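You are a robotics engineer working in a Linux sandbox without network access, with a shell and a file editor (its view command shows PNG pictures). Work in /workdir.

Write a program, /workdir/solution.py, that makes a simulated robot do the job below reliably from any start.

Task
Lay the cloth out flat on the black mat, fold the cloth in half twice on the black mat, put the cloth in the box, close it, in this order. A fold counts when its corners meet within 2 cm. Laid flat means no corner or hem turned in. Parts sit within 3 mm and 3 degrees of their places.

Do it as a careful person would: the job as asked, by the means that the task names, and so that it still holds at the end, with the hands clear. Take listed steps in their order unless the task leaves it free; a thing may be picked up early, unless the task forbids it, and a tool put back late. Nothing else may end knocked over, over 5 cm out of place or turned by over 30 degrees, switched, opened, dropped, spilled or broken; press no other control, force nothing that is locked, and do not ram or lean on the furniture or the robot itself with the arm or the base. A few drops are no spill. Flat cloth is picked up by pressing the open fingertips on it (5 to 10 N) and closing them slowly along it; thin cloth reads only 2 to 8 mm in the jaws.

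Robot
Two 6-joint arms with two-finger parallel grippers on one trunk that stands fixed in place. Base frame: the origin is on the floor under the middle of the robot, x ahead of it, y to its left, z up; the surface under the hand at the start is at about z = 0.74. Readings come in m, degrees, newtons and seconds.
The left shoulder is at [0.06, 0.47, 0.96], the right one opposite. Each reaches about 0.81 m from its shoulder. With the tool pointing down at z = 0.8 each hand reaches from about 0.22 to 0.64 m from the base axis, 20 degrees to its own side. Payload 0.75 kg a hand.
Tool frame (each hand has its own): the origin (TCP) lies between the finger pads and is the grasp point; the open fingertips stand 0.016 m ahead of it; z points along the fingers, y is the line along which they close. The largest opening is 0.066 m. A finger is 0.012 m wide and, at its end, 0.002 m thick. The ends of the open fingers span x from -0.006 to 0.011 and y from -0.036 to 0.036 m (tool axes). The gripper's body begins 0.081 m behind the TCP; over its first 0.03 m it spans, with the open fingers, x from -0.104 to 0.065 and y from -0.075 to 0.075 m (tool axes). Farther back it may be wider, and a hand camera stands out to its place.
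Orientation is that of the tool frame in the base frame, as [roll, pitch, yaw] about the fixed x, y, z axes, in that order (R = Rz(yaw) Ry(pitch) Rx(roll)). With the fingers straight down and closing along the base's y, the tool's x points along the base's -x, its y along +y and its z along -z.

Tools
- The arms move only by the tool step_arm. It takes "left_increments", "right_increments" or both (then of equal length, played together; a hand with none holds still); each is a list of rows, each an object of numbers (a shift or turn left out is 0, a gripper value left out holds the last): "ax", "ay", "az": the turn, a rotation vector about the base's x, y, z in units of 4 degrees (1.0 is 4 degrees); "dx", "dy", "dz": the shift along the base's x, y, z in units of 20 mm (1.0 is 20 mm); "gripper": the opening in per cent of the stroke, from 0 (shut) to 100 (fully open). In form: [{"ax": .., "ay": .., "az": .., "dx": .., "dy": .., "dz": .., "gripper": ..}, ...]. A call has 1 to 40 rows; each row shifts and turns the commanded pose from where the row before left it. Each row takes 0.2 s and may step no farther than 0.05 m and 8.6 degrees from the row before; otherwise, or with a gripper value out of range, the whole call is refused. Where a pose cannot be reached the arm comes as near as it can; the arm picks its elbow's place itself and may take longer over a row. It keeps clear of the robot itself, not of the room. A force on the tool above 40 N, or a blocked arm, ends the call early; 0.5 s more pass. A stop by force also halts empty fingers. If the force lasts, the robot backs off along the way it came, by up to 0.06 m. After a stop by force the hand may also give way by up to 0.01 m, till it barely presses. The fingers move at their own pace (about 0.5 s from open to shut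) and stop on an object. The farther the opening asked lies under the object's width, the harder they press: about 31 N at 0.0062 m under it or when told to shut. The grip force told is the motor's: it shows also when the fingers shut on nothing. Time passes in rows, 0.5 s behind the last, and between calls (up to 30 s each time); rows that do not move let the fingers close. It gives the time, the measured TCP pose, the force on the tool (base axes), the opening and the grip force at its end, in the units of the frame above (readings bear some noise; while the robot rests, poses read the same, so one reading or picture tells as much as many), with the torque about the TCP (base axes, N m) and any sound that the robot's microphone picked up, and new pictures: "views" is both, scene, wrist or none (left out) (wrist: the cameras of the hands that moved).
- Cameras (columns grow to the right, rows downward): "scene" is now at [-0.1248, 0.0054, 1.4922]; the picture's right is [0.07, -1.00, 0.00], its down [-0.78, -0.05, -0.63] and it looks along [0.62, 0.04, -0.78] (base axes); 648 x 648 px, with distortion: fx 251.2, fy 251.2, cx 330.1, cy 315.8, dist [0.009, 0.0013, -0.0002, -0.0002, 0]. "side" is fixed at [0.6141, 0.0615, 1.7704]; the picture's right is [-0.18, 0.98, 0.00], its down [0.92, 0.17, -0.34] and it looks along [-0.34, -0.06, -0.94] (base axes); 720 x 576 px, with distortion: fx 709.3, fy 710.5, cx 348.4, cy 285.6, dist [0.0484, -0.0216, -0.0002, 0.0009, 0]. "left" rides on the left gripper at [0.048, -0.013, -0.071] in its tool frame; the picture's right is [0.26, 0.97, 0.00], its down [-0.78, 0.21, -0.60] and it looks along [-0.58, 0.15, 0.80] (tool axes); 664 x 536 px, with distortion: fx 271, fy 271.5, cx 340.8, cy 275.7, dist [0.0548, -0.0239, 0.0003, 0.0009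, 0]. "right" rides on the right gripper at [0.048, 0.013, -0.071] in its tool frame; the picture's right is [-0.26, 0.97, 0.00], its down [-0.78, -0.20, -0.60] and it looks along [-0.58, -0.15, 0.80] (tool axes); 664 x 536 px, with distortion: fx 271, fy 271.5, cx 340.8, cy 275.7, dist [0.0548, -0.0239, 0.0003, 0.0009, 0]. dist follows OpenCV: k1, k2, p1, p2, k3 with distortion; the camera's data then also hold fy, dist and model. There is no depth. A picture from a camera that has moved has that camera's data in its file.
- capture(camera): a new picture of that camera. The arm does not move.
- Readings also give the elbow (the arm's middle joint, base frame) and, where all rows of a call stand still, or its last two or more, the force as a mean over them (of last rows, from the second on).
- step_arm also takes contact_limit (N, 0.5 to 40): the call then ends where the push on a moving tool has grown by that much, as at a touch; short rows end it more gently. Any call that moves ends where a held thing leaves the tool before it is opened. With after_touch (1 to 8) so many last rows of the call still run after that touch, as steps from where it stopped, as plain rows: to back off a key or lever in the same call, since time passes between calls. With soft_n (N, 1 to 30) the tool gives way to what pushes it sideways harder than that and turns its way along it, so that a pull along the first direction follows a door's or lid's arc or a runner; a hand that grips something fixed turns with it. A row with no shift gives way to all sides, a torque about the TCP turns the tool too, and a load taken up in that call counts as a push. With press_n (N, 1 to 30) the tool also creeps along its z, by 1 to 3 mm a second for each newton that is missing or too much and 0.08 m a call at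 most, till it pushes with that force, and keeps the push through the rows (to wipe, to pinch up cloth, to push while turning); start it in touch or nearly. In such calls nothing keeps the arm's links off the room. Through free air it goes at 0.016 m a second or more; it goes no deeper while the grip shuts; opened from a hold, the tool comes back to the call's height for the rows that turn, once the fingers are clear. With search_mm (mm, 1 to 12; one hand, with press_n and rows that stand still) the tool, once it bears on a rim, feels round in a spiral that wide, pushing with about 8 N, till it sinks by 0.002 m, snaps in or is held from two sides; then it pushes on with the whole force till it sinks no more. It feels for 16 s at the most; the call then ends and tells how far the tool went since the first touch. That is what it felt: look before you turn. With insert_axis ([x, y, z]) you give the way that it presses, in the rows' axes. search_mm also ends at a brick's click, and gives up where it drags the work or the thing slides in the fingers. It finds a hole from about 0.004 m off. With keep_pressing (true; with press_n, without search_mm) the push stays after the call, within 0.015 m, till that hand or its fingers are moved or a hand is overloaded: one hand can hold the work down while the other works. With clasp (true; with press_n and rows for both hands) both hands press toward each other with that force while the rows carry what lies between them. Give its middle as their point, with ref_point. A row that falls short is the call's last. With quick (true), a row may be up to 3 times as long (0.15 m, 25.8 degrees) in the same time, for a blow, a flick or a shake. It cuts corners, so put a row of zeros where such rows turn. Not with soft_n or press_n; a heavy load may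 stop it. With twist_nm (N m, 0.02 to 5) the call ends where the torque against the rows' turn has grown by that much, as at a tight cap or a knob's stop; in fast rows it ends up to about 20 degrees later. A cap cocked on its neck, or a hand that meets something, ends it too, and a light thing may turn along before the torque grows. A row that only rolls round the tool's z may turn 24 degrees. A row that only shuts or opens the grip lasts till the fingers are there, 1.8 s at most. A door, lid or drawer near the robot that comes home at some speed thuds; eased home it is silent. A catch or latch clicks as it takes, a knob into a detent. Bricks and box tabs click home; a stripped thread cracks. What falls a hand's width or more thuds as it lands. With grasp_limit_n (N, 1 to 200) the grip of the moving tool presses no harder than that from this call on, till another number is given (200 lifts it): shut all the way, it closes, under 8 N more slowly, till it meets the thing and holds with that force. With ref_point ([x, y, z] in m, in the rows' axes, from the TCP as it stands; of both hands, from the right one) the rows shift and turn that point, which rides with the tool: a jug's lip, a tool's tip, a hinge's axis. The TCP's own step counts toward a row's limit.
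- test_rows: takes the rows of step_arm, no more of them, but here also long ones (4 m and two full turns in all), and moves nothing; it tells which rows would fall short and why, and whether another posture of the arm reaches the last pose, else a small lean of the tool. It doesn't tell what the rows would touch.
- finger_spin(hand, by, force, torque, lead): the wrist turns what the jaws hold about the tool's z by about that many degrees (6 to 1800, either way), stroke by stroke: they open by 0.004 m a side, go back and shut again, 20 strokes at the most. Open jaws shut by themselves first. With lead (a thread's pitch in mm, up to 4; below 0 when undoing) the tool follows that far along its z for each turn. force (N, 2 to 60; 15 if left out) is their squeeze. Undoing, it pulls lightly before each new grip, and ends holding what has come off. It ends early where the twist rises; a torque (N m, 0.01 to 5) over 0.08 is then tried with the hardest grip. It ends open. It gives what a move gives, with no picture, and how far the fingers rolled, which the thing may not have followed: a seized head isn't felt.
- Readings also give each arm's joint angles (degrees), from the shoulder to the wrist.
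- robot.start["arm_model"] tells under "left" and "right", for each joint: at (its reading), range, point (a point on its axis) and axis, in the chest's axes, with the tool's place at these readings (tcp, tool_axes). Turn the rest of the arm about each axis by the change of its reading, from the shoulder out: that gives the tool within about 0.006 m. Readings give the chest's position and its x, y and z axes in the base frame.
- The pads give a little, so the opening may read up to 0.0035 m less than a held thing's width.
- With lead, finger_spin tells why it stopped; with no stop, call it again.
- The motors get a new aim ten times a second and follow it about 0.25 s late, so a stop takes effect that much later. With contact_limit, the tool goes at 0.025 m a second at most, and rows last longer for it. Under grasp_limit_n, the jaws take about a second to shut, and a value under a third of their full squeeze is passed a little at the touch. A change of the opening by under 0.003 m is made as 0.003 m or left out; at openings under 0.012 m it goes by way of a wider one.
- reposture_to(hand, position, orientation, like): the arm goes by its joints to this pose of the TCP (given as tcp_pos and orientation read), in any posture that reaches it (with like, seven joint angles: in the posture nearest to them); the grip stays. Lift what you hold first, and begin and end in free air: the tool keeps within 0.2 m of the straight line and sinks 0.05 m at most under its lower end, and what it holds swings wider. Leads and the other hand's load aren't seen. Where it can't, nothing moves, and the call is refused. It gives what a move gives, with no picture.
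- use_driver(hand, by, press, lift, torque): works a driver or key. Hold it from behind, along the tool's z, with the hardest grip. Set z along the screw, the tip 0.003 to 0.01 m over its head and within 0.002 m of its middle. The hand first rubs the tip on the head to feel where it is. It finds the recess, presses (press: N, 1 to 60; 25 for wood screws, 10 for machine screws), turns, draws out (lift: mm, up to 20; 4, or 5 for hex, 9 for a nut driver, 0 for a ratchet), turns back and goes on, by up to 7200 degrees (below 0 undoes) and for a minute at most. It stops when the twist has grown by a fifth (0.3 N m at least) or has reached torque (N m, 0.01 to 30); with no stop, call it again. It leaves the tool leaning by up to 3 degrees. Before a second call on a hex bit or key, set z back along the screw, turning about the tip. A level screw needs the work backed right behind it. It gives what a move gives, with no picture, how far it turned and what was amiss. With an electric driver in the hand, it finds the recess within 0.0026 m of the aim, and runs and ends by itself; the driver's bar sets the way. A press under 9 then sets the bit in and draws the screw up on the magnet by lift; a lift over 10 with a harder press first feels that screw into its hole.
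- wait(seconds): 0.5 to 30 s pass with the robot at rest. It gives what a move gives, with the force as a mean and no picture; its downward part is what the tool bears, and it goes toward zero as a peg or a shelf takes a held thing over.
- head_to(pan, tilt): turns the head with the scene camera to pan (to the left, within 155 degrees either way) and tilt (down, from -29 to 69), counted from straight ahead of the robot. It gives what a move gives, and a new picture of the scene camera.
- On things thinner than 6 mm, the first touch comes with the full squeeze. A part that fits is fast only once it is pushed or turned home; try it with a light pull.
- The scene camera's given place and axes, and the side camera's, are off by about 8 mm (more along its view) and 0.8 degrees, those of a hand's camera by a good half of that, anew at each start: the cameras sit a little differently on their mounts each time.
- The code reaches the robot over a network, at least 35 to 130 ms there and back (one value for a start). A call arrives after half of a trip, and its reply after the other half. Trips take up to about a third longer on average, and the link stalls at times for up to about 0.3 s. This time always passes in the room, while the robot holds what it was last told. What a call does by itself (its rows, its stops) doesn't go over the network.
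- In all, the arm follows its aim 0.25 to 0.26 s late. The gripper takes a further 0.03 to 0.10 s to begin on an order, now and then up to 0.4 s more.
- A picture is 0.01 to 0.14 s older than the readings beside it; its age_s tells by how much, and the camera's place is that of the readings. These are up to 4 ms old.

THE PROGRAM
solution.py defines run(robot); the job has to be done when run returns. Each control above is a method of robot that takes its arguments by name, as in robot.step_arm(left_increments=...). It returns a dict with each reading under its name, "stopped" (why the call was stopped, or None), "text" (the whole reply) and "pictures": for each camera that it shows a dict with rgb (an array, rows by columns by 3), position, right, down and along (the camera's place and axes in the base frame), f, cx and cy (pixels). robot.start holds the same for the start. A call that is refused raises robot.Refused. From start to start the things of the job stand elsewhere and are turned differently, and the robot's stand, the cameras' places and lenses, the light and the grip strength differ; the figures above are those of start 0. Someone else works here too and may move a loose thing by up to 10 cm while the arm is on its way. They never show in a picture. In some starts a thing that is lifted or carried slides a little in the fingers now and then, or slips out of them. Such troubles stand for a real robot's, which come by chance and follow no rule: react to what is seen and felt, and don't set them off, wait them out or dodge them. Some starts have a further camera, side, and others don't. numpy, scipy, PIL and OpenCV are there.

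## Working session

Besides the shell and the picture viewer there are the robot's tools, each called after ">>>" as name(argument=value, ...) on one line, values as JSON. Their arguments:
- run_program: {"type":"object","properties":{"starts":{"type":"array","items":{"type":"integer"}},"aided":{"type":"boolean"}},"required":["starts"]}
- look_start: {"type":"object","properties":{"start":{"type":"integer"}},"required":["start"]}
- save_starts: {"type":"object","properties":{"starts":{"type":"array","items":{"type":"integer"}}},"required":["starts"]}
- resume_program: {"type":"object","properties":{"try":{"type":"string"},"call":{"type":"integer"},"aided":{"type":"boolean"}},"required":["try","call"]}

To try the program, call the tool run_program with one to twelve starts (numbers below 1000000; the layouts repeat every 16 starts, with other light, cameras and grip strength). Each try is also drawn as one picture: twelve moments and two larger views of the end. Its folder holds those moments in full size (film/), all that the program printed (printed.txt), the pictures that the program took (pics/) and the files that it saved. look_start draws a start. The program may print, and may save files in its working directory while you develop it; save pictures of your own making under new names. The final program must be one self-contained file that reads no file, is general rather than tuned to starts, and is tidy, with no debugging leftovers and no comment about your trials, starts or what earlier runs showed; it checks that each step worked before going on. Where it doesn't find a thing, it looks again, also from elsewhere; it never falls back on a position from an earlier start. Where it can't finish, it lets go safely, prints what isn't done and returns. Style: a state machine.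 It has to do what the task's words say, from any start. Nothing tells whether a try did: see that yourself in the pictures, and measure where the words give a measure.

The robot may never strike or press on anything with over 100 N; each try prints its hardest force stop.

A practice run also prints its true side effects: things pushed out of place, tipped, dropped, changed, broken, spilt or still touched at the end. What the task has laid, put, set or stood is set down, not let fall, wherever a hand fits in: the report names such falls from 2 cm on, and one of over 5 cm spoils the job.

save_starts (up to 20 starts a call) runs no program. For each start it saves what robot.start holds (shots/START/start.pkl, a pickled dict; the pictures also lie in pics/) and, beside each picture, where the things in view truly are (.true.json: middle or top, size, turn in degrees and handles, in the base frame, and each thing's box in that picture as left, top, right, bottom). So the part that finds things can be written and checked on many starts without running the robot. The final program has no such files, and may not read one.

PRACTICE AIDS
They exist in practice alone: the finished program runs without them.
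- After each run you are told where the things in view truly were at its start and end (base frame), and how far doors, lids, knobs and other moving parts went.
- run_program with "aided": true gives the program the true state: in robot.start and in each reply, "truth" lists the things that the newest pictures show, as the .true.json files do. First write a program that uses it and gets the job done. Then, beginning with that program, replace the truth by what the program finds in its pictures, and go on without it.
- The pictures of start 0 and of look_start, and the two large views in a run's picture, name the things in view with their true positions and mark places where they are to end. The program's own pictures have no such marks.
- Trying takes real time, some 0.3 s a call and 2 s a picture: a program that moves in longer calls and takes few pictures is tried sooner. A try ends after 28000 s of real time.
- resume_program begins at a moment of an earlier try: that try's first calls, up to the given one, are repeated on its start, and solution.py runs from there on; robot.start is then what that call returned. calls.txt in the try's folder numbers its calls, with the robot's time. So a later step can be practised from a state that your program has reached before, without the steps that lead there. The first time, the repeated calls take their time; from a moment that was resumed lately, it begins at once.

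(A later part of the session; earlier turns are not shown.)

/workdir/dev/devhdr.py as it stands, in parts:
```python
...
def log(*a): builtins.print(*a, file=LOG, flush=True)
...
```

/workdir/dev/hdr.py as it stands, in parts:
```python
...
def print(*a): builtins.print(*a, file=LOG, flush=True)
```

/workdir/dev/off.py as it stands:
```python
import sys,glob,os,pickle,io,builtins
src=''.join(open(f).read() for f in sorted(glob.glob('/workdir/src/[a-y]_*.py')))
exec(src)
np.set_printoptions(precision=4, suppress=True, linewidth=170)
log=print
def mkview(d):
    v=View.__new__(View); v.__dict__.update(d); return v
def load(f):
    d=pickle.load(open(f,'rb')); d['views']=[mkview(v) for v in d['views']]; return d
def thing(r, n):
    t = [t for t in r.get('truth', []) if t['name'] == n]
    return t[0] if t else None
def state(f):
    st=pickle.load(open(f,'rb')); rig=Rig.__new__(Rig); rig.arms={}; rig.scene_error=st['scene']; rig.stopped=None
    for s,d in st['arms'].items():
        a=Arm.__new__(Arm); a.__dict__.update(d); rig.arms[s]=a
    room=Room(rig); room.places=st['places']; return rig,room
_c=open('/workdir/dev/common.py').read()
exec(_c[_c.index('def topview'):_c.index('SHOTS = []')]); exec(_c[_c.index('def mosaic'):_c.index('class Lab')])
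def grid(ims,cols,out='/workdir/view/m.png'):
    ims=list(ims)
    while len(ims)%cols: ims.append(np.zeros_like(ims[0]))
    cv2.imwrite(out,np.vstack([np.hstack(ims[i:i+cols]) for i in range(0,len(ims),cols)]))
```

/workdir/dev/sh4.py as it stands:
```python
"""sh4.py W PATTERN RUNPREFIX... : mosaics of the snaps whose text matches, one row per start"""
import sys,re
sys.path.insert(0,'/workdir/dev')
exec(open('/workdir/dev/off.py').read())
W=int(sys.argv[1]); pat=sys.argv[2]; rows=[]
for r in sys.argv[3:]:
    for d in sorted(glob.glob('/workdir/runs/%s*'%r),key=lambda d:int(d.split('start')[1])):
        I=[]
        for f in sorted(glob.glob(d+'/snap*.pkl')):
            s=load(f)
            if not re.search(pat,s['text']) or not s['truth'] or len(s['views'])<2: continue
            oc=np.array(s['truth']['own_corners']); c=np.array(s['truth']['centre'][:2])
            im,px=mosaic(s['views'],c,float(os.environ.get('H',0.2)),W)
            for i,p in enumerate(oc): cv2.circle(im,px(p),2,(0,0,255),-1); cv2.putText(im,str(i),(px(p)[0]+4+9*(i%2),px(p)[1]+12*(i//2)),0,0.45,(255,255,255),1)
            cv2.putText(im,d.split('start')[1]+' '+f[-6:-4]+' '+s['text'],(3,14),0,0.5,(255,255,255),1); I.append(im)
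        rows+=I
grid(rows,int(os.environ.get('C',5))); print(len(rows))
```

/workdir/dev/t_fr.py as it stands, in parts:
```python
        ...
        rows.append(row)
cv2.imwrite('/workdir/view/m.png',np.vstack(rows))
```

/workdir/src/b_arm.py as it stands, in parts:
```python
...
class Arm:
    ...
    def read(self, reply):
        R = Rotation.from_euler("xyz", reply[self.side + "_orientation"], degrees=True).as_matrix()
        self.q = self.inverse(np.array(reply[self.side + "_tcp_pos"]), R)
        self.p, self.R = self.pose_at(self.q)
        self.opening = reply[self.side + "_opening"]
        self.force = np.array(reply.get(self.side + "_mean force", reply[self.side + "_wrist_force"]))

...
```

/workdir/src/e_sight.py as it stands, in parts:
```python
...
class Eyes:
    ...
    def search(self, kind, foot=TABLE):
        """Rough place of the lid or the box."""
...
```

>>> run_program(starts=[32,34,35,36,37,38,39,41,42,43,45,46], aided=true)

```text
start 32: the program ran to its end; ended at 686 s after 409 calls; force stops 0; side effects: none; picture: runs/074_start32/film.png
truly, at the start (base frame, m): cloth middle [0.454, 0.008, 0.764], its own corners [[0.368, 0.081, 0.741], [0.45, -0.004, 0.741], [0.454, -0.095, 0.751], [0.493, 0.087, 0.741]], 21% lying open; black mat top [0.483, 0.03, 0.74], turned -90.0 degrees; box top [0.416, 0.294, 0.744], turned -4.0 degrees; cloth box middle [0.416, 0.294, 0.77], turned -4.0 degrees; box lid middle [0.383, -0.254, 0.759], turned 94.0 degrees
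truly, at the end (base frame, m): black mat top [0.483, 0.03, 0.74], turned -90.0 degrees; cloth box middle [0.415, 0.299, 0.77], turned -4.0 degrees; box lid middle [0.416, 0.299, 0.81], turned 86.0 degrees
The cloth lies folded in the box, and the box is closed.

start 34: the program ran to its end; ended at 674 s after 396 calls; force stops 0; side effects: none; picture: runs/074_start34/film.png
truly, at the start (base frame, m): cloth middle [0.479, -0.072, 0.762], its own corners [[0.406, 0.023, 0.741], [0.457, -0.075, 0.741], [0.454, -0.16, 0.751], [0.57, -0.007, 0.741]], 27% lying open; black mat top [0.483, -0.02, 0.74], turned -90.0 degrees; box top [0.41, 0.277, 0.744], turned -42.0 degrees; cloth box middle [0.41, 0.277, 0.77], turned -42.0 degrees; box lid middle [0.352, -0.35, 0.759], turned -7.0 degrees
truly, at the end (base frame, m): black mat top [0.483, -0.02, 0.74], turned -90.0 degrees; cloth box middle [0.407, 0.284, 0.77], turned -39.0 degrees; box lid middle [0.407, 0.283, 0.81], turned 51.0 degrees; swabs carton middle [0.723, 0.433, 0.845], turned -92.0 degrees
The cloth lies folded in the box, and the box is closed.

start 35: the program ran to its end; ended at 648 s after 336 calls; force stops 0; side effects: none; picture: runs/074_start35/film.png
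truly, at the start (base frame, m): cloth middle [0.488, -0.063, 0.765], its own corners [[0.409, 0.015, 0.741], [0.475, -0.07, 0.741], [0.469, -0.171, 0.741], [0.588, 0.008, 0.741]], 22% lying open; black mat top [0.533, -0.02, 0.74], turned -90.0 degrees; box top [0.421, 0.308, 0.744], turned -88.0 degrees; cloth box middle [0.421, 0.308, 0.77], turned -88.0 degrees; box lid middle [0.482, -0.359, 0.759], turned -97.0 degrees
truly, at the end (base frame, m): cloth middle [0.425, -0.022, 0.742], its own corners [[0.589, 0.12, 0.748], [0.295, 0.135, 0.771], [0.268, -0.166, 0.753], [0.56, -0.184, 0.741]], 99% lying open; black mat top [0.533, -0.02, 0.74], turned -90.0 degrees; box top [0.412, 0.382, 0.744], turned -89.0 degrees; cloth box middle [0.412, 0.382, 0.77], turned -89.0 degrees; box lid middle [0.353, -0.473, 0.759], turned -91.0 degrees

start 36: the program ran to its end; ended at 677 s after 386 calls; force stops 0; side effects: none; picture: runs/074_start36/film.png
truly, at the start (base frame, m): cloth middle [0.455, -0.025, 0.768], its own corners [[0.396, 0.062, 0.741], [0.44, -0.027, 0.741], [0.417, -0.122, 0.741], [0.533, 0.056, 0.75]], 18% lying open; black mat top [0.483, 0.03, 0.74], turned -90.0 degrees; box top [0.463, 0.39, 0.744], turned -78.0 degrees; cloth box middle [0.463, 0.39, 0.77], turned -78.0 degrees; box lid middle [0.455, -0.331, 0.759], turned 24.0 degrees; swabs carton middle [0.723, 0.483, 0.845], turned -92.0 degrees; polish carton middle [0.723, 0.477, 0.775], turned -90.0 degrees
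truly, at the end (base frame, m): cloth middle [0.388, -0.042, 0.747], its own corners [[0.261, 0.086, 0.753], [0.351, -0.088, 0.755], [0.531, -0.197, 0.741], [0.52, 0.1, 0.742]], 71% lying open; black mat top [0.483, 0.03, 0.74], turned -90.0 degrees; box top [0.464, 0.39, 0.744], turned -78.0 degrees; cloth box middle [0.464, 0.39, 0.77], turned -78.0 degrees; box lid middle [0.356, -0.471, 0.759], turned -1.0 degrees

start 37: the program ran to its end; ended at 824 s after 473 calls; force stops 0; side effects: none; picture: runs/074_start37/film.png
truly, at the start (base frame, m): cloth middle [0.526, 0.017, 0.761], its own corners [[0.444, 0.099, 0.741], [0.504, -0.003, 0.741], [0.536, -0.06, 0.77], [0.565, 0.101, 0.741]], 25% lying open; black mat top [0.533, 0.03, 0.74], turned -90.0 degrees; box top [0.509, 0.263, 0.744], turned 47.0 degrees; cloth box middle [0.509, 0.263, 0.77], turned 47.0 degrees; box lid middle [0.595, -0.219, 0.759], turned -91.0 degrees; head body middle [0.447, -1.04, 0.776], turned -90.0 degrees
truly, at the end (base frame, m): black mat top [0.533, 0.03, 0.74], turned -90.0 degrees; cloth box middle [0.489, 0.276, 0.77], turned 46.0 degrees; box lid middle [0.489, 0.276, 0.81], turned -134.0 degrees
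The cloth lies folded in the box, and the box is closed.

start 38: the program ran to its end; ended at 611 s after 374 calls; force stops 0; side effects: none; picture: runs/074_start38/film.png
truly, at the start (base frame, m): cloth middle [0.406, -0.037, 0.765], its own corners [[0.328, 0.036, 0.741], [0.4, -0.056, 0.741], [0.419, -0.142, 0.741], [0.401, 0.059, 0.749]], 19% lying open; black mat top [0.533, -0.02, 0.74], turned -90.0 degrees; box top [0.395, 0.281, 0.744], turned 45.0 degrees; cloth box middle [0.395, 0.281, 0.77], turned 45.0 degrees; box lid middle [0.475, -0.324, 0.759], turned -82.0 degrees
truly, at the end (base frame, m): black mat top [0.533, -0.02, 0.74], turned -90.0 degrees; cloth box middle [0.392, 0.288, 0.77], turned 47.0 degrees; box lid middle [0.392, 0.289, 0.81], turned -133.0 degrees
The cloth lies folded in the box, and the box is closed.

start 39: the program ran to its end; ended at 653 s after 356 calls; force stops 0; side effects: none; picture: runs/074_start39/film.png
truly, at the start (base frame, m): cloth middle [0.44, -0.002, 0.765], its own corners [[0.339, 0.046, 0.741], [0.424, -0.017, 0.741], [0.452, -0.08, 0.758], [0.436, 0.087, 0.741]], 22% lying open; black mat top [0.483, -0.02, 0.74], turned -90.0 degrees; box top [0.452, 0.231, 0.744], turned 157.0 degrees; cloth box middle [0.452, 0.231, 0.77], turned 157.0 degrees; box lid middle [0.443, -0.403, 0.759], turned -180.0 degrees
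truly, at the end (base frame, m): cloth middle [0.331, -0.002, 0.744], its own corners [[0.374, -0.156, 0.749], [0.376, 0.149, 0.743], [0.428, 0.151, 0.748], [0.401, -0.153, 0.752]], 54% lying open; black mat top [0.483, -0.02, 0.74], turned -90.0 degrees; box top [0.406, 0.39, 0.744], turned 157.0 degrees; cloth box middle [0.406, 0.39, 0.77], turned 157.0 degrees; box lid middle [0.358, -0.468, 0.759], turned -180.0 degrees

start 41: the program ran to its end; ended at 653 s after 393 calls; force stops 0; side effects: none; picture: runs/074_start41/film.png
truly, at the start (base frame, m): cloth middle [0.506, -0.022, 0.766], its own corners [[0.406, 0.018, 0.741], [0.491, -0.04, 0.741], [0.524, -0.122, 0.742], [0.525, 0.037, 0.741]], 20% lying open; box top [0.535, 0.232, 0.744], turned -21.0 degrees; cloth box middle [0.535, 0.232, 0.77], turned -21.0 degrees; box lid middle [0.549, -0.302, 0.759], turned 18.0 degrees
truly, at the end (base frame, m): cloth middle [0.322, 0.005, 0.747], its own corners [[0.478, 0.037, 0.743], [0.305, -0.105, 0.746], [0.422, 0.003, 0.749], [0.292, 0.125, 0.743]], 44% lying open; black mat top [0.583, -0.02, 0.74], turned -90.0 degrees; box top [0.414, 0.386, 0.744], turned -22.0 degrees; cloth box middle [0.414, 0.386, 0.77], turned -22.0 degrees; box lid middle [0.365, -0.468, 0.759], turned 0.0 degrees
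Trouble at 'spread': an arm fell short of its way

start 42: the program ran to its end; ended at 748 s after 434 calls; force stops 0; side effects: none; picture: runs/074_start42/film.png
truly, at the start (base frame, m): cloth middle [0.473, 0.01, 0.764], its own corners [[0.381, 0.072, 0.741], [0.45, 0.002, 0.741], [0.474, -0.088, 0.741], [0.546, 0.041, 0.741]], 19% lying open; box top [0.569, 0.252, 0.744], turned 179.0 degrees; cloth box middle [0.569, 0.252, 0.77], turned 179.0 degrees; box lid middle [0.537, -0.27, 0.759], turned 130.0 degrees; head body middle [0.497, -1.04, 0.776], turned -90.0 degrees; kitting board middle [0.533, -1.08, 0.752], turned -90.0 degrees
truly, at the end (base frame, m): cloth middle [0.367, -0.027, 0.745], its own corners [[0.3, 0.116, 0.741], [0.309, 0.102, 0.754], [0.297, -0.153, 0.767], [0.306, -0.141, 0.746]], 44% lying open; black mat top [0.583, 0.03, 0.74], turned -90.0 degrees; box top [0.413, 0.382, 0.744], turned 178.0 degrees; cloth box middle [0.413, 0.382, 0.77], turned 178.0 degrees; box lid middle [0.354, -0.476, 0.759], turned 90.0 degrees

start 43: the program ran to its end; ended at 673 s after 359 calls; force stops 0; side effects: none; picture: runs/074_start43/film.png
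truly, at the start (base frame, m): cloth middle [0.476, -0.015, 0.764], its own corners [[0.372, 0.032, 0.741], [0.456, -0.036, 0.741], [0.482, -0.082, 0.741], [0.505, 0.093, 0.741]], 23% lying open; black mat top [0.483, -0.02, 0.74], turned -90.0 degrees; box top [0.379, 0.293, 0.744], turned 126.0 degrees; cloth box middle [0.379, 0.293, 0.77], turned 126.0 degrees; box lid middle [0.376, -0.417, 0.759], turned 22.0 degrees
truly, at the end (base frame, m): cloth middle [0.401, 0.006, 0.743], its own corners [[0.252, 0.135, 0.741], [0.253, -0.13, 0.741], [0.552, -0.15, 0.741], [0.549, 0.159, 0.741]], 93% lying open; black mat top [0.483, -0.02, 0.74], turned -90.0 degrees; box top [0.404, 0.388, 0.744], turned 126.0 degrees; cloth box middle [0.404, 0.388, 0.77], turned 126.0 degrees; box lid middle [0.357, -0.468, 0.759], turned -1.0 degrees

start 45: the program ran to its end; ended at 742 s after 417 calls; force stops 0; side effects: none; picture: runs/074_start45/film.png
truly, at the start (base frame, m): cloth middle [0.499, -0.037, 0.764], its own corners [[0.409, 0.034, 0.741], [0.478, -0.05, 0.741], [0.505, -0.149, 0.741], [0.538, 0.042, 0.741]], 21% lying open; black mat top [0.533, -0.02, 0.74], turned -90.0 degrees; box top [0.517, 0.269, 0.744], turned -167.0 degrees; cloth box middle [0.517, 0.269, 0.77], turned -167.0 degrees; box lid middle [0.633, -0.274, 0.759], turned 101.0 degrees
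truly, at the end (base frame, m): cloth middle [0.357, -0.033, 0.746], its own corners [[0.266, 0.032, 0.746], [0.294, 0.032, 0.759], [0.31, 0.042, 0.75], [0.294, 0.025, 0.746]], 26% lying open; black mat top [0.533, -0.02, 0.74], turned -90.0 degrees; box top [0.541, 0.365, 0.744], turned -166.0 degrees; cloth box middle [0.541, 0.365, 0.77], turned -166.0 degrees; box lid middle [0.354, -0.469, 0.759], turned 90.0 degrees

start 46: the program ran to its end; ended at 641 s after 351 calls; force stops 0; side effects: none; picture: runs/074_start46/film.png
truly, at the start (base frame, m): cloth middle [0.495, -0.039, 0.762], its own corners [[0.399, 0.024, 0.741], [0.472, -0.065, 0.741], [0.528, -0.14, 0.775], [0.517, 0.042, 0.741]], 28% lying open; black mat top [0.483, -0.02, 0.74], turned -90.0 degrees; box top [0.548, 0.22, 0.744], turned -100.0 degrees; cloth box middle [0.548, 0.22, 0.77], turned -100.0 degrees; box lid middle [0.342, -0.361, 0.759], turned -68.0 degrees
truly, at the end (base frame, m): cloth middle [0.41, 0.007, 0.742], its own corners [[0.244, -0.14, 0.752], [0.544, -0.143, 0.758], [0.567, 0.147, 0.762], [0.27, 0.167, 0.741]], 99% lying open; black mat top [0.483, -0.02, 0.74], turned -90.0 degrees; box top [0.399, 0.392, 0.744], turned -101.0 degrees; cloth box middle [0.399, 0.392, 0.77], turned -101.0 degrees; box lid middle [0.358, -0.464, 0.759], turned -90.0 degrees; swabs carton middle [0.723, 0.433, 0.845], turned -92.0 degrees; polish carton middle [0.723, 0.427, 0.775], turned -90.0 degrees
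```

```bash
cd /workdir; cat > dev/brief.py <<'E'
import sys,re,glob
for r in sys.argv[1:]:
  for d in sorted(glob.glob('/workdir/runs/%s*'%r),key=lambda d:int(d.split('start')[1])):
    print('=====',d.split('/')[-1]); out=[]; line=''
    for l in open(d+'/log.txt'):
        l=l.rstrip()
        if l.startswith('=='):
            st=l.split()[1]
            if st in('spread',) and line.startswith('sp'): line+=' |'
            else: out.append(line); line='sp' if st=='spread' else st+' '+l.split()[3]
        elif l.startswith('TRUTH'):
            m=re.search(r'TRUTH (\w+).* open ([\d.]+) top ([\d.]+) sides (\[.*?\]) max (\d+)',l)
            if line.startswith('sp'): line+=' '+m[2]
            else: line+=' %s:%s'%(m[1],m[5] if int(m[5])<120 else m[4].replace(' ',''))
        elif l.startswith('UNEVEN'):
            u=float(l.split()[1]); line+='(%.1f)'%u if u<3 else ''
        elif re.match(r'STRIP|PACKET|TROUBLE|CONTENTS|TIME|  LAYERS|  HEMS|Traceback|  SEARCHED',l): line+=' '+l.strip()[:60]
        elif l.startswith('CLOSED?'): line+=' '+l[:l.index('{')] if '{' in l else l
        elif l.startswith('  PINCH') and not line.startswith('sp'): line+=' p'+','.join('%.1f'%(1000*float(x)) for x in re.findall(r'\((0\.\d+)',l))
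    out.append(line)
    print('\n'.join(o for o in out if o and not re.fullmatch(r'(survey|clear|return_box|fetch_lid|close) t=\d+',o)))
E
python3 dev/brief.py 074
```

```text
===== 074_start32
sp 0.21 | 0.48 | 0.48 | 0.48 | 0.93(2.2) | 1.0(1.0)
fold_once t=346 p2.3,2.3 hang:[32,303,8,301] laid:[18,309,10,305]
check_strip t=383 look:[16,309,10,305] STRIP 3
fold_twice t=391 LAYERS 2 1 0.004 HEMS 0.0027 p2.3 hang:35 laid:41
check_packet t=470 look:41 PACKET 21
check_packet t=496 look:40 PACKET 18
stow t=504 p3.0 taken:42 over:[34,248,221,8] in:109
check_stowed t=552 box:110 CONTENTS 0.023859 0.0
check_closed t=674 CLOSED? [ 0.7129 -0.7108 89.8808] -0.3165041517897908 
===== 074_start34
sp 0.27 | 0.46 | 0.9 | 0.98(1.2) | 0.97(2.0) | 0.98(1.0)
fold_once t=359 p2.1,2.3 hang:[25,302,17,300] laid:[27,309,19,296]
check_strip t=398 look:[27,308,20,296] STRIP 15
fold_twice t=406 LAYERS 2 0 0.004 LAYERS 0 1 0.009000000000000001 HEMS 0.0021 p2.1 hang:42 laid:60
check_packet t=496 look:59 PACKET 1
stow t=507 p3.9 taken:62 over:[6,231,213,19] in:[7,114,125,18]
check_stowed t=557 box:[15,124,128,16] CONTENTS 0.020763 0.0
close t=618 SEARCHED [ 0.0523 -0.1599 -0.0873]  touch: [-0.0002, 0.0001,
check_closed t=661 CLOSED? [ 0.2784 -1.4367 -0.0951] -0.7906149769545792 
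===== 074_start35
sp 0.22 | 0.7 | 0.73 | 0.76 | 0.98(2.2) | 0.95(2.2) | 0.98(2.4) | 0.95(2.5) | 1.0(2.0) | 0.99(1.2) | 0.98(1.6) | TIME 0.99
===== 074_start36
sp 0.18 | 0.19 | 0.2 | 0.55 | 0.83 | 0.94(1.9) | 0.99(1.1) | 0.98(0.9)
fold_once t=390 p2.3,2.3 hang:[14,296,16,299] laid:[19,300,14,301]
check_strip t=425 look:[19,300,14,300] STRIP 7
fold_twice t=433 LAYERS 2 1 0.004 HEMS 0.0023 p2.3 hang:25 laid:32
check_packet t=509 look:31 PACKET 13
stow t=520 p4.3 taken:34 over:[110,152,241,15] in:[104,103,206,19]
check_stowed t=570 box:[124,100,212,17] CONTENTS 0.023265 0.00333 p2.0
check_stowed t=610 box:[120,146,89,27] CONTENTS 0.0 0.0
check_packet t=619 look:[120,146,89,27] PACKET 82
sp 0.25 | TIME 0.71
===== 074_start37
sp 0.25 | 0.44 | 0.86 | 0.86 | 0.93 | 0.99(1.1) | 0.99(1.1) | 1.0(0.6)
fold_once t=519 p2.2,1.9 hang:[27,300,16,310] laid:[11,311,11,306]
check_strip t=554 look:[10,311,12,306] STRIP 1
fold_twice t=562 LAYERS 2 1 0.004 HEMS 0.0058 p6.9 hang:48 laid:23
check_packet t=642 look:23 PACKET 0
stow t=650 p3.5 taken:44 over:44 in:44
check_stowed t=700 box:31 CONTENTS 0.018999000000000002 0.0
check_closed t=810 CLOSED? [ 0.4438 -0.039  -0.2143] -0.9395109598239453 
===== 074_start38
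sp 0.19 | 0.52 | 0.74 | 0.99(1.1) | 0.96(0.9)
fold_once t=323 p2.2,2.2 hang:[305,8,300,25] laid:[308,31,296,10]
check_strip t=354 look:[307,31,295,10] STRIP 0
fold_twice t=362 LAYERS 2 1 0.004 HEMS 0.0061 p1.4 hang:30 laid:24
check_packet t=441 look:25 PACKET 16
stow t=449 p2.5 taken:32 over:33 in:33
check_stowed t=500 box:30 CONTENTS 0.02358 0.0
check_closed t=598 CLOSED? [ 0.3912  0.6983 -0.0647] -0.948556195822621 
===== 074_start39
sp 0.22 | 0.33
check_stowed t=171 box:[245,169,267,272] CONTENTS 0.036342 0.009009 p1.9
check_stowed t=216 box:112 CONTENTS 0.0 0.0
check_packet t=226 look:112 PACKET inf
sp 0.19 | 0.63 | 0.93(2.2) | 0.98(1.8) | 0.98(2.0) | 0.97(1.0)
fold_once t=502 p1.9,2.2 hang:[7,303,40,302] laid:[10,307,28,309]
check_strip t=534 look:[10,307,28,309] STRIP 23
sp 0.51 | 0.52 | TIME 0.54
===== 074_start41
sp 0.2 TROUBLE spread an arm fell short of its way | 0.26 | 0.48 | 0.95(1.4) | 0.98(0.8)
fold_once t=320 p2.3,2.0 hang:[309,31,298,7] laid:[316,11,308,9]
check_strip t=357 look:[315,10,308,8] STRIP 14
fold_twice t=365 LAYERS 2 1 0.004 HEMS 0.0023 p24.4 p2.9 hang:34 laid:47
check_packet t=470 look:46 PACKET 4
stow t=478 p2.6 taken:52 over:[15,2,229,219] in:[15,2,185,183]
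check_stowed t=535 box:[14,14,188,198] CONTENTS 0.026325 0.002682 p2.0
check_stowed t=575 box:[65,108,99,101] CONTENTS 0.0 0.0
check_packet t=584 look:[65,108,99,101] PACKET 243
sp 0.25 | TIME 0.44
===== 074_start42
sp 0.19 | 0.48 | 0.52 | 0.4 | 0.41 | 0.41 | 0.65 | 0.98(1.5) | 0.96(1.6) | 0.98(1.5) | 0.98(1.1)
fold_once t=613 p2.0,2.2 hang:[295,14,301,26] laid:[296,17,303,26]
check_strip t=644 look:[296,17,302,26] STRIP 8
fold_twice t=652 LAYERS 2 1 0.004 HEMS 0.002 p24.9 p25.3 p25.3
check_packet t=738 look:[257,21,256,26] PACKET inf
sp TIME 0.44
===== 074_start43
sp 0.23 | 0.6 | 0.77 | 0.97(1.1) | 0.98(1.0) | 0.99(1.3) | 0.94(1.6) | 0.99(1.3) | 0.97(1.1) | 0.99(1.3) | 0.99(1.3) | 0.97(1.3) | TIME 0.93
===== 074_start45
sp 0.21 | 0.63 | 0.55 | 0.8 | 0.99(1.2) | 0.96(1.5) | 0.99(1.1) | 0.98(1.3) | 0.99(1.1) | 0.95(1.8) | 1.0(0.9)
fold_once t=605 p2.6,2.6 hang:[21,306,22,302] laid:[20,308,9,301]
check_strip t=645 look:[20,308,9,301] STRIP 4
fold_twice t=654 LAYERS 2 1 0.004 HEMS 0.0026 p2.2 hang:60 laid:46
check_packet t=731 look:45 PACKET 81
sp TIME 0.26
===== 074_start46
sp 0.28 | 0.24 | 0.43 | 0.39 | 0.43 | 0.45 | 0.48 | 0.46 | 0.95(1.4) | 0.93 | 0.98(1.4) | TIME 0.99
```

```bash
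cd /workdir; C=5 H=0.19 python3 dev/sh4.py 380 'check_strip' 074; cp view/m.png view/a.png; C=5 H=0.12 python3 dev/sh4.py 380 'check_packet' 074; cp view/m.png view/b.png
```

```text
9
12
```

View /workdir/view/a.png

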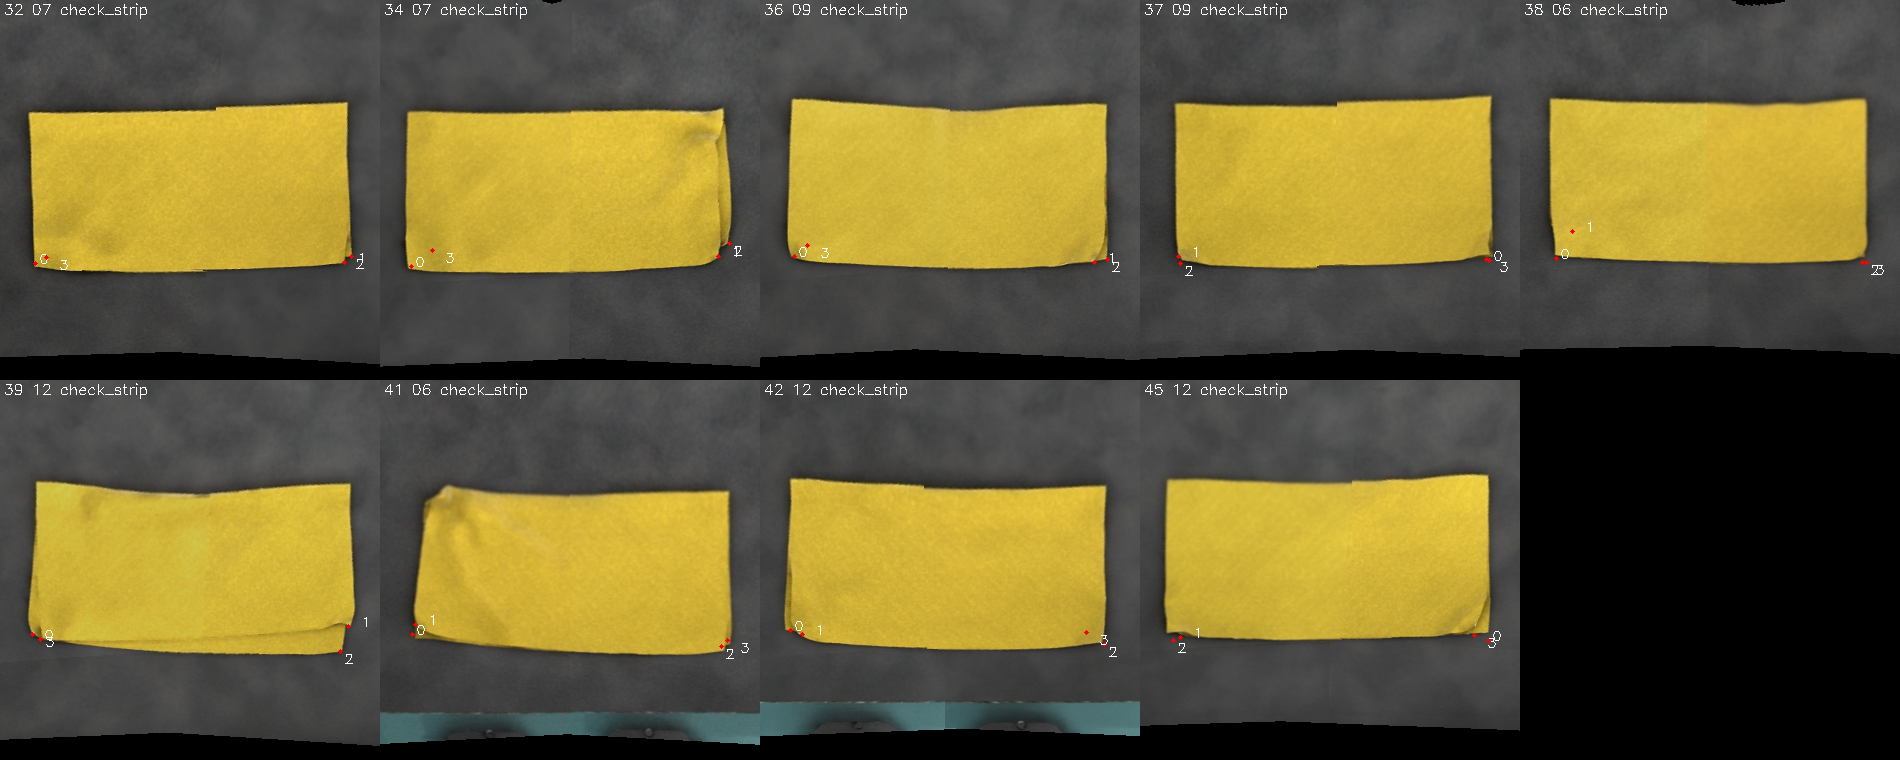

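View /workdir/view/b.png

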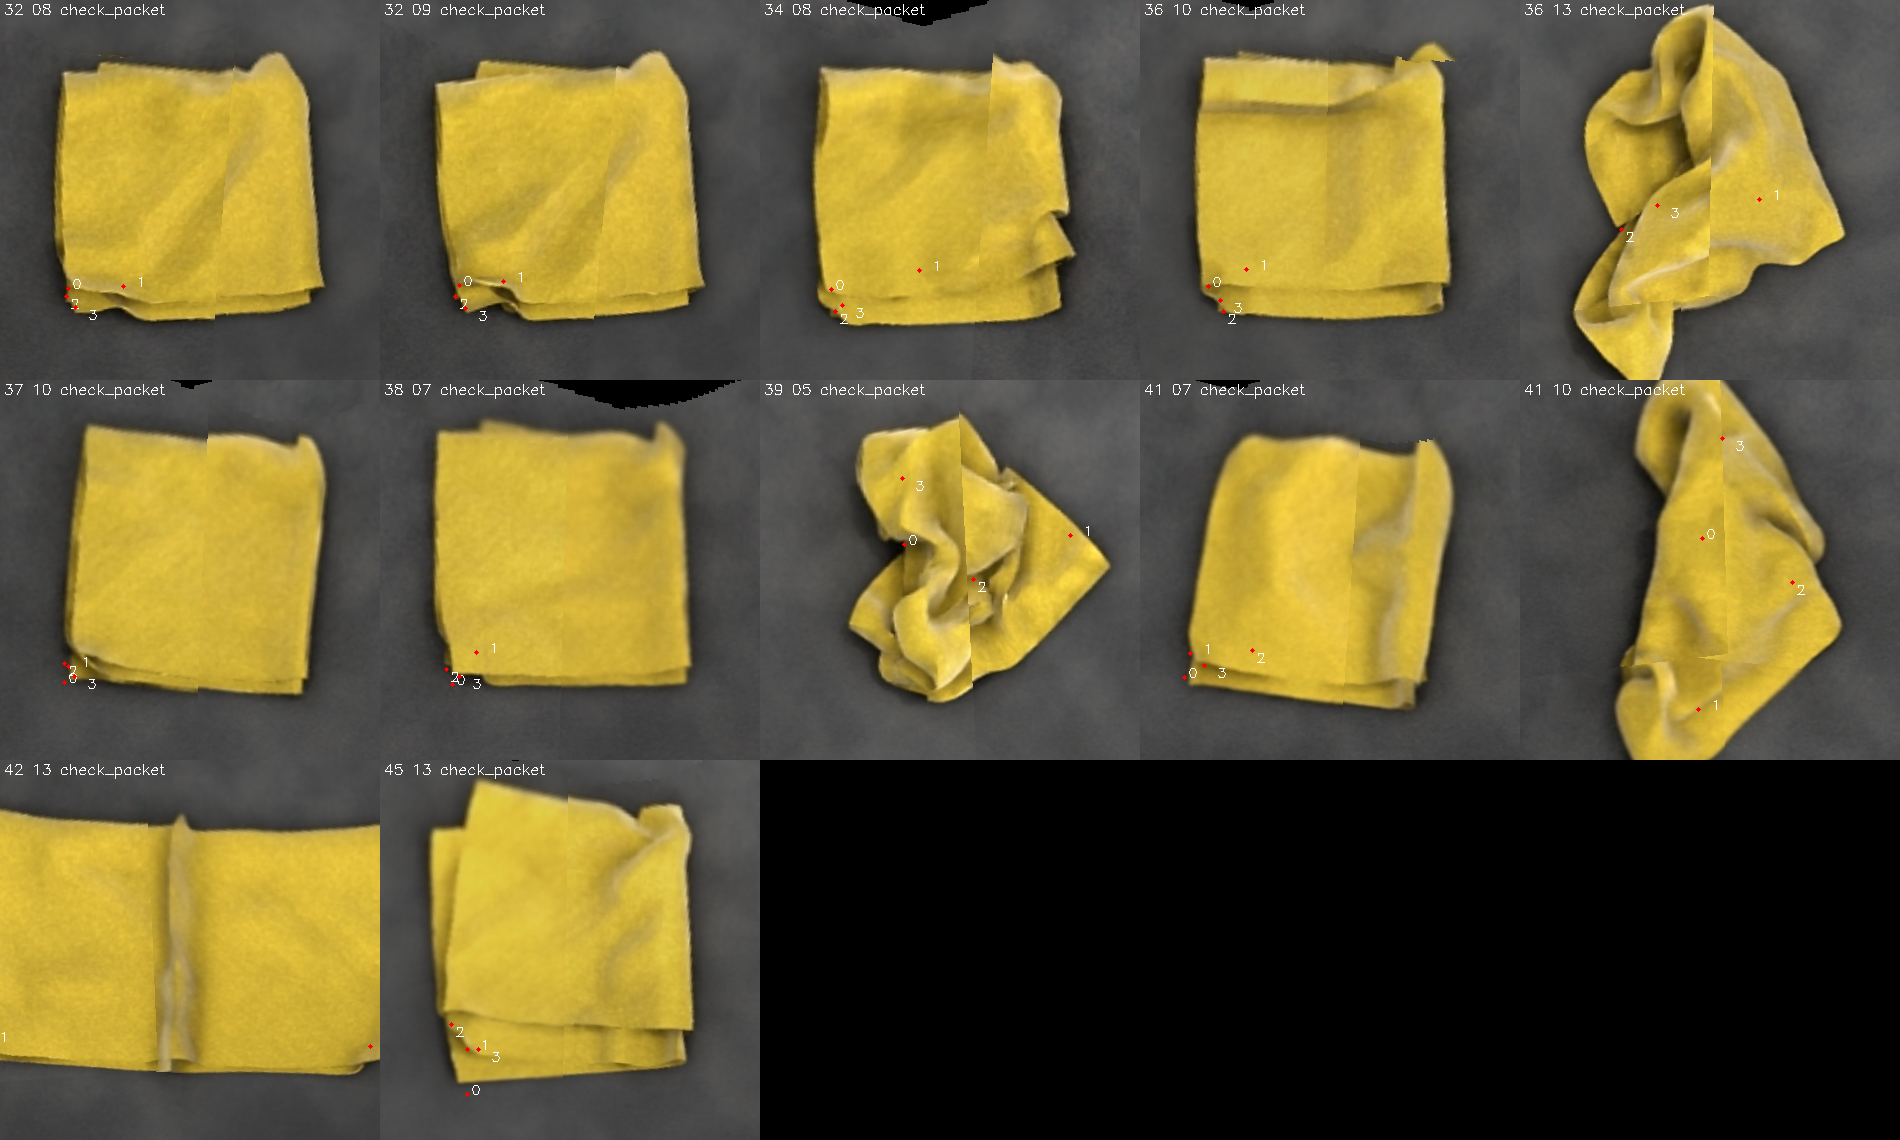

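```bash
cd /workdir; cat > dev/corn.py <<'E'
import sys,re,glob,numpy as np
for r in sys.argv[1:]:
  for d in sorted(glob.glob('/workdir/runs/%s*'%r),key=lambda d:int(d.split('start')[1])):
    L=open(d+'/log.txt').read().split('\n'); last=None; st=''
    for l in L:
        if l.startswith('CORNERS'): last=l
        if l.startswith('=='):
            st=l.split()[1]
            if st=='fold_once': print('=====',d.split('/')[-1], last[13:] if last else '')
        m=re.match(r'TRUTH (\w+).*(\[\[.*\]\])$',l)
        if m and st in('fold_once','check_strip','fold_twice','check_packet','stow','check_stowed','x') and m[1] not in ('laid','end'):
            oc=np.array(eval(m[2]))*1000; o=oc-[*np.median(oc[:,:2],axis=0),740]
            print('  %-12s %-6s'%(st,m[1]),' '.join('c%d(%4.0f,%4.0f,%3.0f)'%(i,*o[i]) for i in range(4)),' med',np.median(oc[:,:2],axis=0))
E
python3 dev/corn.py 074 | grep -vE "stow" | head -70; grep -B1 -A3 "PINCH {'right': (0.02" runs/074_start4[12]/log.txt | cut -c1-200 | head -30
```

```text
===== 074_start32 k0=c0 in6 lat4 z13 b6 | k1=c1 in14 lat1 z1 b15 | k2=c2 in4 lat-1 z1 b6 | k3=c3 in20 lat2 z20 b13
  fold_once    hang   c0( -10, 156, 45) c1(   1,-148, 39) c2(  -1,-152, 33) c3(  21, 148, 48)  med [228.  -20.5]
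  check_strip  look   c0(  -4, 160, 14) c1(  -2,-149,  1) c2(   4,-156,  5) c3(   2, 149,  4)  med [300.5 -25. ]
  fold_twice   hang   c0(   8,  20, 42) c1(   6,  -4, 52) c2(  -8, -10, 36) c3(  -6,   4, 42)  med [313.5 101.5]
  check_packet look   c0(   2,   2, 24) c1(   4, -32,  2) c2(  -2,   4,  1) c3( -10,  -2,  1)  med [312.5  35.5]
  check_packet look   c0(   4,   2, 32) c1(   6, -26,  4) c2(  -4,   4,  1) c3( -12,  -2,  2)  med [312.5  29. ]
===== 074_start34 k0=c0 in8 lat-3 z15 b4 | k1=c1 in14 lat-2 z1 b15 | k2=c2 in5 lat0 z1 b9 | k3=c3 in9 lat4 z1 b8
  fold_once    hang   c0( -20, 156, 43) c1(  -2,-145, 49) c2(   4,-155, 61) c3(   2, 145, 44)  med [231.5 -29. ]
  check_strip  look   c0( -12, 165,  8) c1(  -2,-143,  1) c2(  10,-153, 13) c3(   2, 143,  3)  med [304.5 -32. ]
  fold_twice   hang   c0(  14,  24, 44) c1(  -0,  -8, 59) c2(  -4, -14, 43) c3(   0,   8, 45)  med [305.5 100.5]
  check_packet look   c0(   5,   5, 12) c1(  17, -51,  3) c2(  -9,   2,  1) c3(  -5,  -2, 12)  med [302.  31.]
===== 074_start36 k0=c0 in6 lat-0 z1 b7 | k1=c1 in10 lat5 z1 b14 | k2=c2 in1 lat11 z6 b1 | k3=c3 in18 lat6 z1 b8
  fold_once    hang   c0(   0, 154, 40) c1(   4,-142, 46) c2(  -0,-156, 40) c3(  -6, 142, 44)  med [230.5 -20.5]
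  check_strip  look   c0(   2, 156,  1) c1(  -4,-144,  3) c2(  -2,-156,  6) c3(  12, 144, 10)  med [295.5 -21.5]
  fold_twice   hang   c0(   4,   4, 41) c1(   4,  -4, 49) c2( -14,  -8, 39) c3(  -4,  14, 47)  med [301.5  98.5]
  check_packet look   c0(   4,   9,  4) c1(  16, -15,  4) c2( -12,  -1,  1) c3(  -4,   1, 14)  med [302.5  31. ]
  check_packet look   c0(-112,   6, 13) c1(  12, -70,  1) c2(  -8,  16,  5) c3(   8,  -6,  4)  med [433.5  26.5]
===== 074_start37 k0=c2 in-4 lat-2 z11 b4 | k1=c3 in3 lat4 z14 b6 | k2=c0 in12 lat-1 z18 b5 | k3=c1 in6 lat-3 z1 b9
  fold_once    hang   c0(  24,-150, 40) c1(   3, 150, 51) c2(  -7, 156, 40) c3(  -3,-154, 39)  med [220.  -18.5]
  check_strip  look   c0(  -0,-156,  4) c1(   4, 155, 14) c2(  -4, 153, 23) c3(   0,-153, 14)  med [292.5 -21. ]
  fold_twice   hang   c0(  -5,  -9, 34) c1(   7,   9, 41) c2(   5,  14, 42) c3(  -5, -33, 38)  med [294. 124.]
  check_packet look   c0(  -7,   1,  3) c1(   3,  -1, 22) c2(   5,   1, 23) c3(  -3,  -5,  2)  med [309.  44.]
===== 074_start38 k0=c0 in4 lat-11 z1 b9 | k1=c3 in2 lat5 z9 b6 | k2=c2 in14 lat23 z18 b8 | k3=c1 in13 lat1 z1 b12
  fold_once    hang   c0(  -2, 155, 43) c1(   2, 150, 49) c2(  16,-150, 51) c3(  -6,-150, 39)  med [224.5 -22. ]
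  check_strip  look   c0(   2, 162,  9) c1(  28, 145, 10) c2(  -2,-148,  1) c3(  -2,-145, 11)  med [291. -30.]
  fold_twice   hang   c0(  -7,   4, 44) c1(  11,   8, 54) c2(   3,  -4, 37) c3(  -3, -18, 45)  med [293.  105.5]
  check_packet look   c0(  -7,   2, 17) c1(  13, -13, 16) c2(   2,   6,  5) c3(  -2,  -2,  1)  med [303.  34.]
  check_packet look   c0(  -3,  22,  2) c1(   3, -83,  1) c2( -25, -22,  1) c3(  39,  23,  6)  med [396.  46.]
===== 074_start39 k0=c0 in2 lat-0 z5 b6 | k1=c1 in16 lat7 z1 b14 | k2=c2 in5 lat-18 z1 b8 | k3=c3 in5 lat8 z1 b4
  fold_once    hang   c0( -11, 148, 44) c1(  11,-154, 65) c2(  13,-148, 25) c3( -14, 152, 48)  med [228.  -19.5]
  check_strip  look   c0(  -2, 150, 12) c1(  10,-158,  1) c2( -16,-150,  6) c3(   2, 158, 11)  med [294.5 -17.5]
===== 074_start41 k0=c1 in16 lat-0 z1 b13 | k1=c2 in9 lat-6 z1 b6 | k2=c3 in9 lat-6 z1 b9 | k3=c0 in-2 lat-0 z1 b6
  fold_once    hang   c0(  -3, 156, 43) c1( -17, 148, 69) c2(   3,-148, 44) c3(   7,-153, 41)  med [240. -14.]
  check_strip  look   c0(   3, 156,  2) c1(  13, 154,  3) c2(  -9,-154,  2) c3(  -3,-158,  5)  med [304.  -11.5]
  fold_twice   hang   c0(  -7,   9, 29) c1(   6,   2, 41) c2(   9, -20, 36) c3(  -6,  -2, 31)  med [309. 107.]
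  check_packet look   c0( -12,   8,  4) c1(   4,   4,  3) c2(   6, -34,  4) c3(  -4,  -4,  1)  med [319.5  37.5]
  check_packet look   c0(  14,   6,  1) c1( -94,   8,  2) c2( -14, -50,  1) c3(  77,  -6,  7)  med [449.   25.5]
===== 074_start42 k0=c1 in16 lat-1 z12 b17 | k1=c2 in0 lat-2 z6 b5 | k2=c3 in26 lat2 z1 b17 | k3=c0 in6 lat-4 z1 b3
  fold_once    hang   c0(   8, 154, 45) c1(   2, 142, 49) c2( -18,-158, 37) c3(  -2,-142, 49)  med [228.5 -16.5]
  check_strip  look   c0(   4, 154,  1) c1(  -0, 142, 13) c2( -10,-160, 23) c3(   0,-142,  8)  med [301.5 -17. ]
  check_packet look   c0(  -3, 136,  1) c1(   6, 122, 14) c2(  -6,-134, 27) c3(   3,-122,  6)  med [303.  -19.5]
===== 074_start45 k0=c2 in-0 lat-7 z1 b6 | k1=c3 in4 lat3 z10 b14 | k2=c0 in4 lat7 z7 b2 | k3=c1 in17 lat-10 z1 b9
  fold_once    hang   c0(  14,-158, 36) c1(   3, 148, 48) c2( -18, 154, 45) c3(  -3,-148, 42)  med [223. -20.]
  check_strip  look   c0(  -2,-161,  1) c1(   2, 147, 12) c2(  -2, 154, 16) c3(   4,-147, 14)  med [286.5 -20. ]
  fold_twice   hang   c0( -24, -12, 40) c1(   4,  12, 41) c2(  22,  28, 40) c3(  -4, -22, 43)  med [289.5  92.5]
  check_packet look   c0( -28,   0,  6) c1(   0,   0, 19) c2(  16,  10, 10) c3(   0,  -7,  6)  med [294.  32.]
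runs/074_start41/log.txt-   STOP t=430 row 1 (row 1: the arm would meet the other arm; short by 0.012 m and 2.0 degrees)
runs/074_start41/log.txt:  PINCH {'right': (0.0244, 6)}
runs/074_start41/log.txt-   STOP t=438 row 1 (row 1: the arm would meet the other arm; short by 0.008 m and 1.0 degrees)
runs/074_start41/log.txt-  LANDED {'right': array([ 1.5, -0.5,  0. ])}
runs/074_start41/log.txt-   STOP t=439 row 1 (row 1: the arm would meet the other arm; short by 0.012 m and 2.0 degrees)
--
runs/074_start42/log.txt-   STOP t=710 row 1 (row 1: the arm would meet the other arm; short by 0.012 m and 2.0 degrees)
runs/074_start42/log.txt:  PINCH {'right': (0.0249, 6)}
runs/074_start42/log.txt-   STOP t=718 row 1 (row 1: the arm would meet the other arm; short by 0.01 m and 1.0 degrees)
runs/074_start42/log.txt-  LANDED {'right': array([-1.2,  0.8,  1.8])}
runs/074_start42/log.txt-   STOP t=719 row 1 (row 1: the arm would meet the other arm; short by 0.013 m and 2.0 degrees)
--
runs/074_start42/log.txt-   STOP t=721 row 1 (row 1: the arm would meet the other arm; short by 0.012 m and 2.0 degrees)
runs/074_start42/log.txt:  PINCH {'right': (0.0253, 6)}
runs/074_start42/log.txt-   STOP t=728 row 1 (row 1: the arm would meet the other arm; short by 0.004 m and 0.0 degrees)
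runs/074_start42/log.txt-   STOP t=729 row 1 (row 1: the arm would meet the other arm; short by 0.012 m and 2.0 degrees)
runs/074_start42/log.txt-  LANDED {'right': array([ 0.5, -2.6,  1.6])}
--
runs/074_start42/log.txt-   STOP t=733 row 1 (row 1: the arm would meet the other arm; short by 0.011 m and 2.0 degrees)
runs/074_start42/log.txt:  PINCH {'right': (0.0253, 6)}
runs/074_start42/log.txt-== check_packet 1 t=738
runs/074_start42/log.txt-TRUTH look 13 check_packet t=747 open 0.44 top 0.773 sides [257, 21, 256, 26] max 270 [[0.3, 0.116, 0.741], [0.309, 0.102, 0.754], [0.297, -0.153, 0.767], [0.306, -0.141, 0.74
runs/074_start42/log.txt-SQUARE [280. 150. 272. 154.] skew 5 share 0.428 ragged 3 blunt [ 7. 18.  5.  5.]
```

```bash
cd /workdir; cat > dev/pick.py <<'E'
"""pick.py W COLS NAMES... : NAMES like 074_start32:12,13"""
import sys,cv2,numpy as np,glob
W=int(sys.argv[1]); C=int(sys.argv[2]); ims=[]
for a in sys.argv[3:]:
    d,ks=a.split(':'); fs=sorted(glob.glob('/workdir/runs/%s*/shot*.png'%d))
    for k in ks.split(','):
        im=cv2.resize(cv2.imread(fs[int(k)-1] if int(k)>0 else fs[int(k)]),(W,W),interpolation=cv2.INTER_AREA); cv2.putText(im,d[-2:]+':'+k,(3,W-6),0,0.5,(255,255,255),1); ims.append(im)
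while len(ims)%C: ims.append(np.zeros_like(ims[0]))
cv2.imwrite('/workdir/view/m.png',np.vstack([np.hstack(ims[i:i+C]) for i in range(0,len(ims),C)]))
E
for s in 32 34 36 37 38; do ls runs/074_start$s/shot* | wc -l; done; python3 dev/pick.py 270 7 074_start32:-10,-8,-7,-6,-5,-2,-1 074_start34:-10,-7,-6,-5,-4,-2,-1 074_start37:-9,-7,-6,-5,-4,-2,-1 074_start38:-9,-7,-6,-5,-4,-2,-1
```

```text
17
19
23
22
15
```

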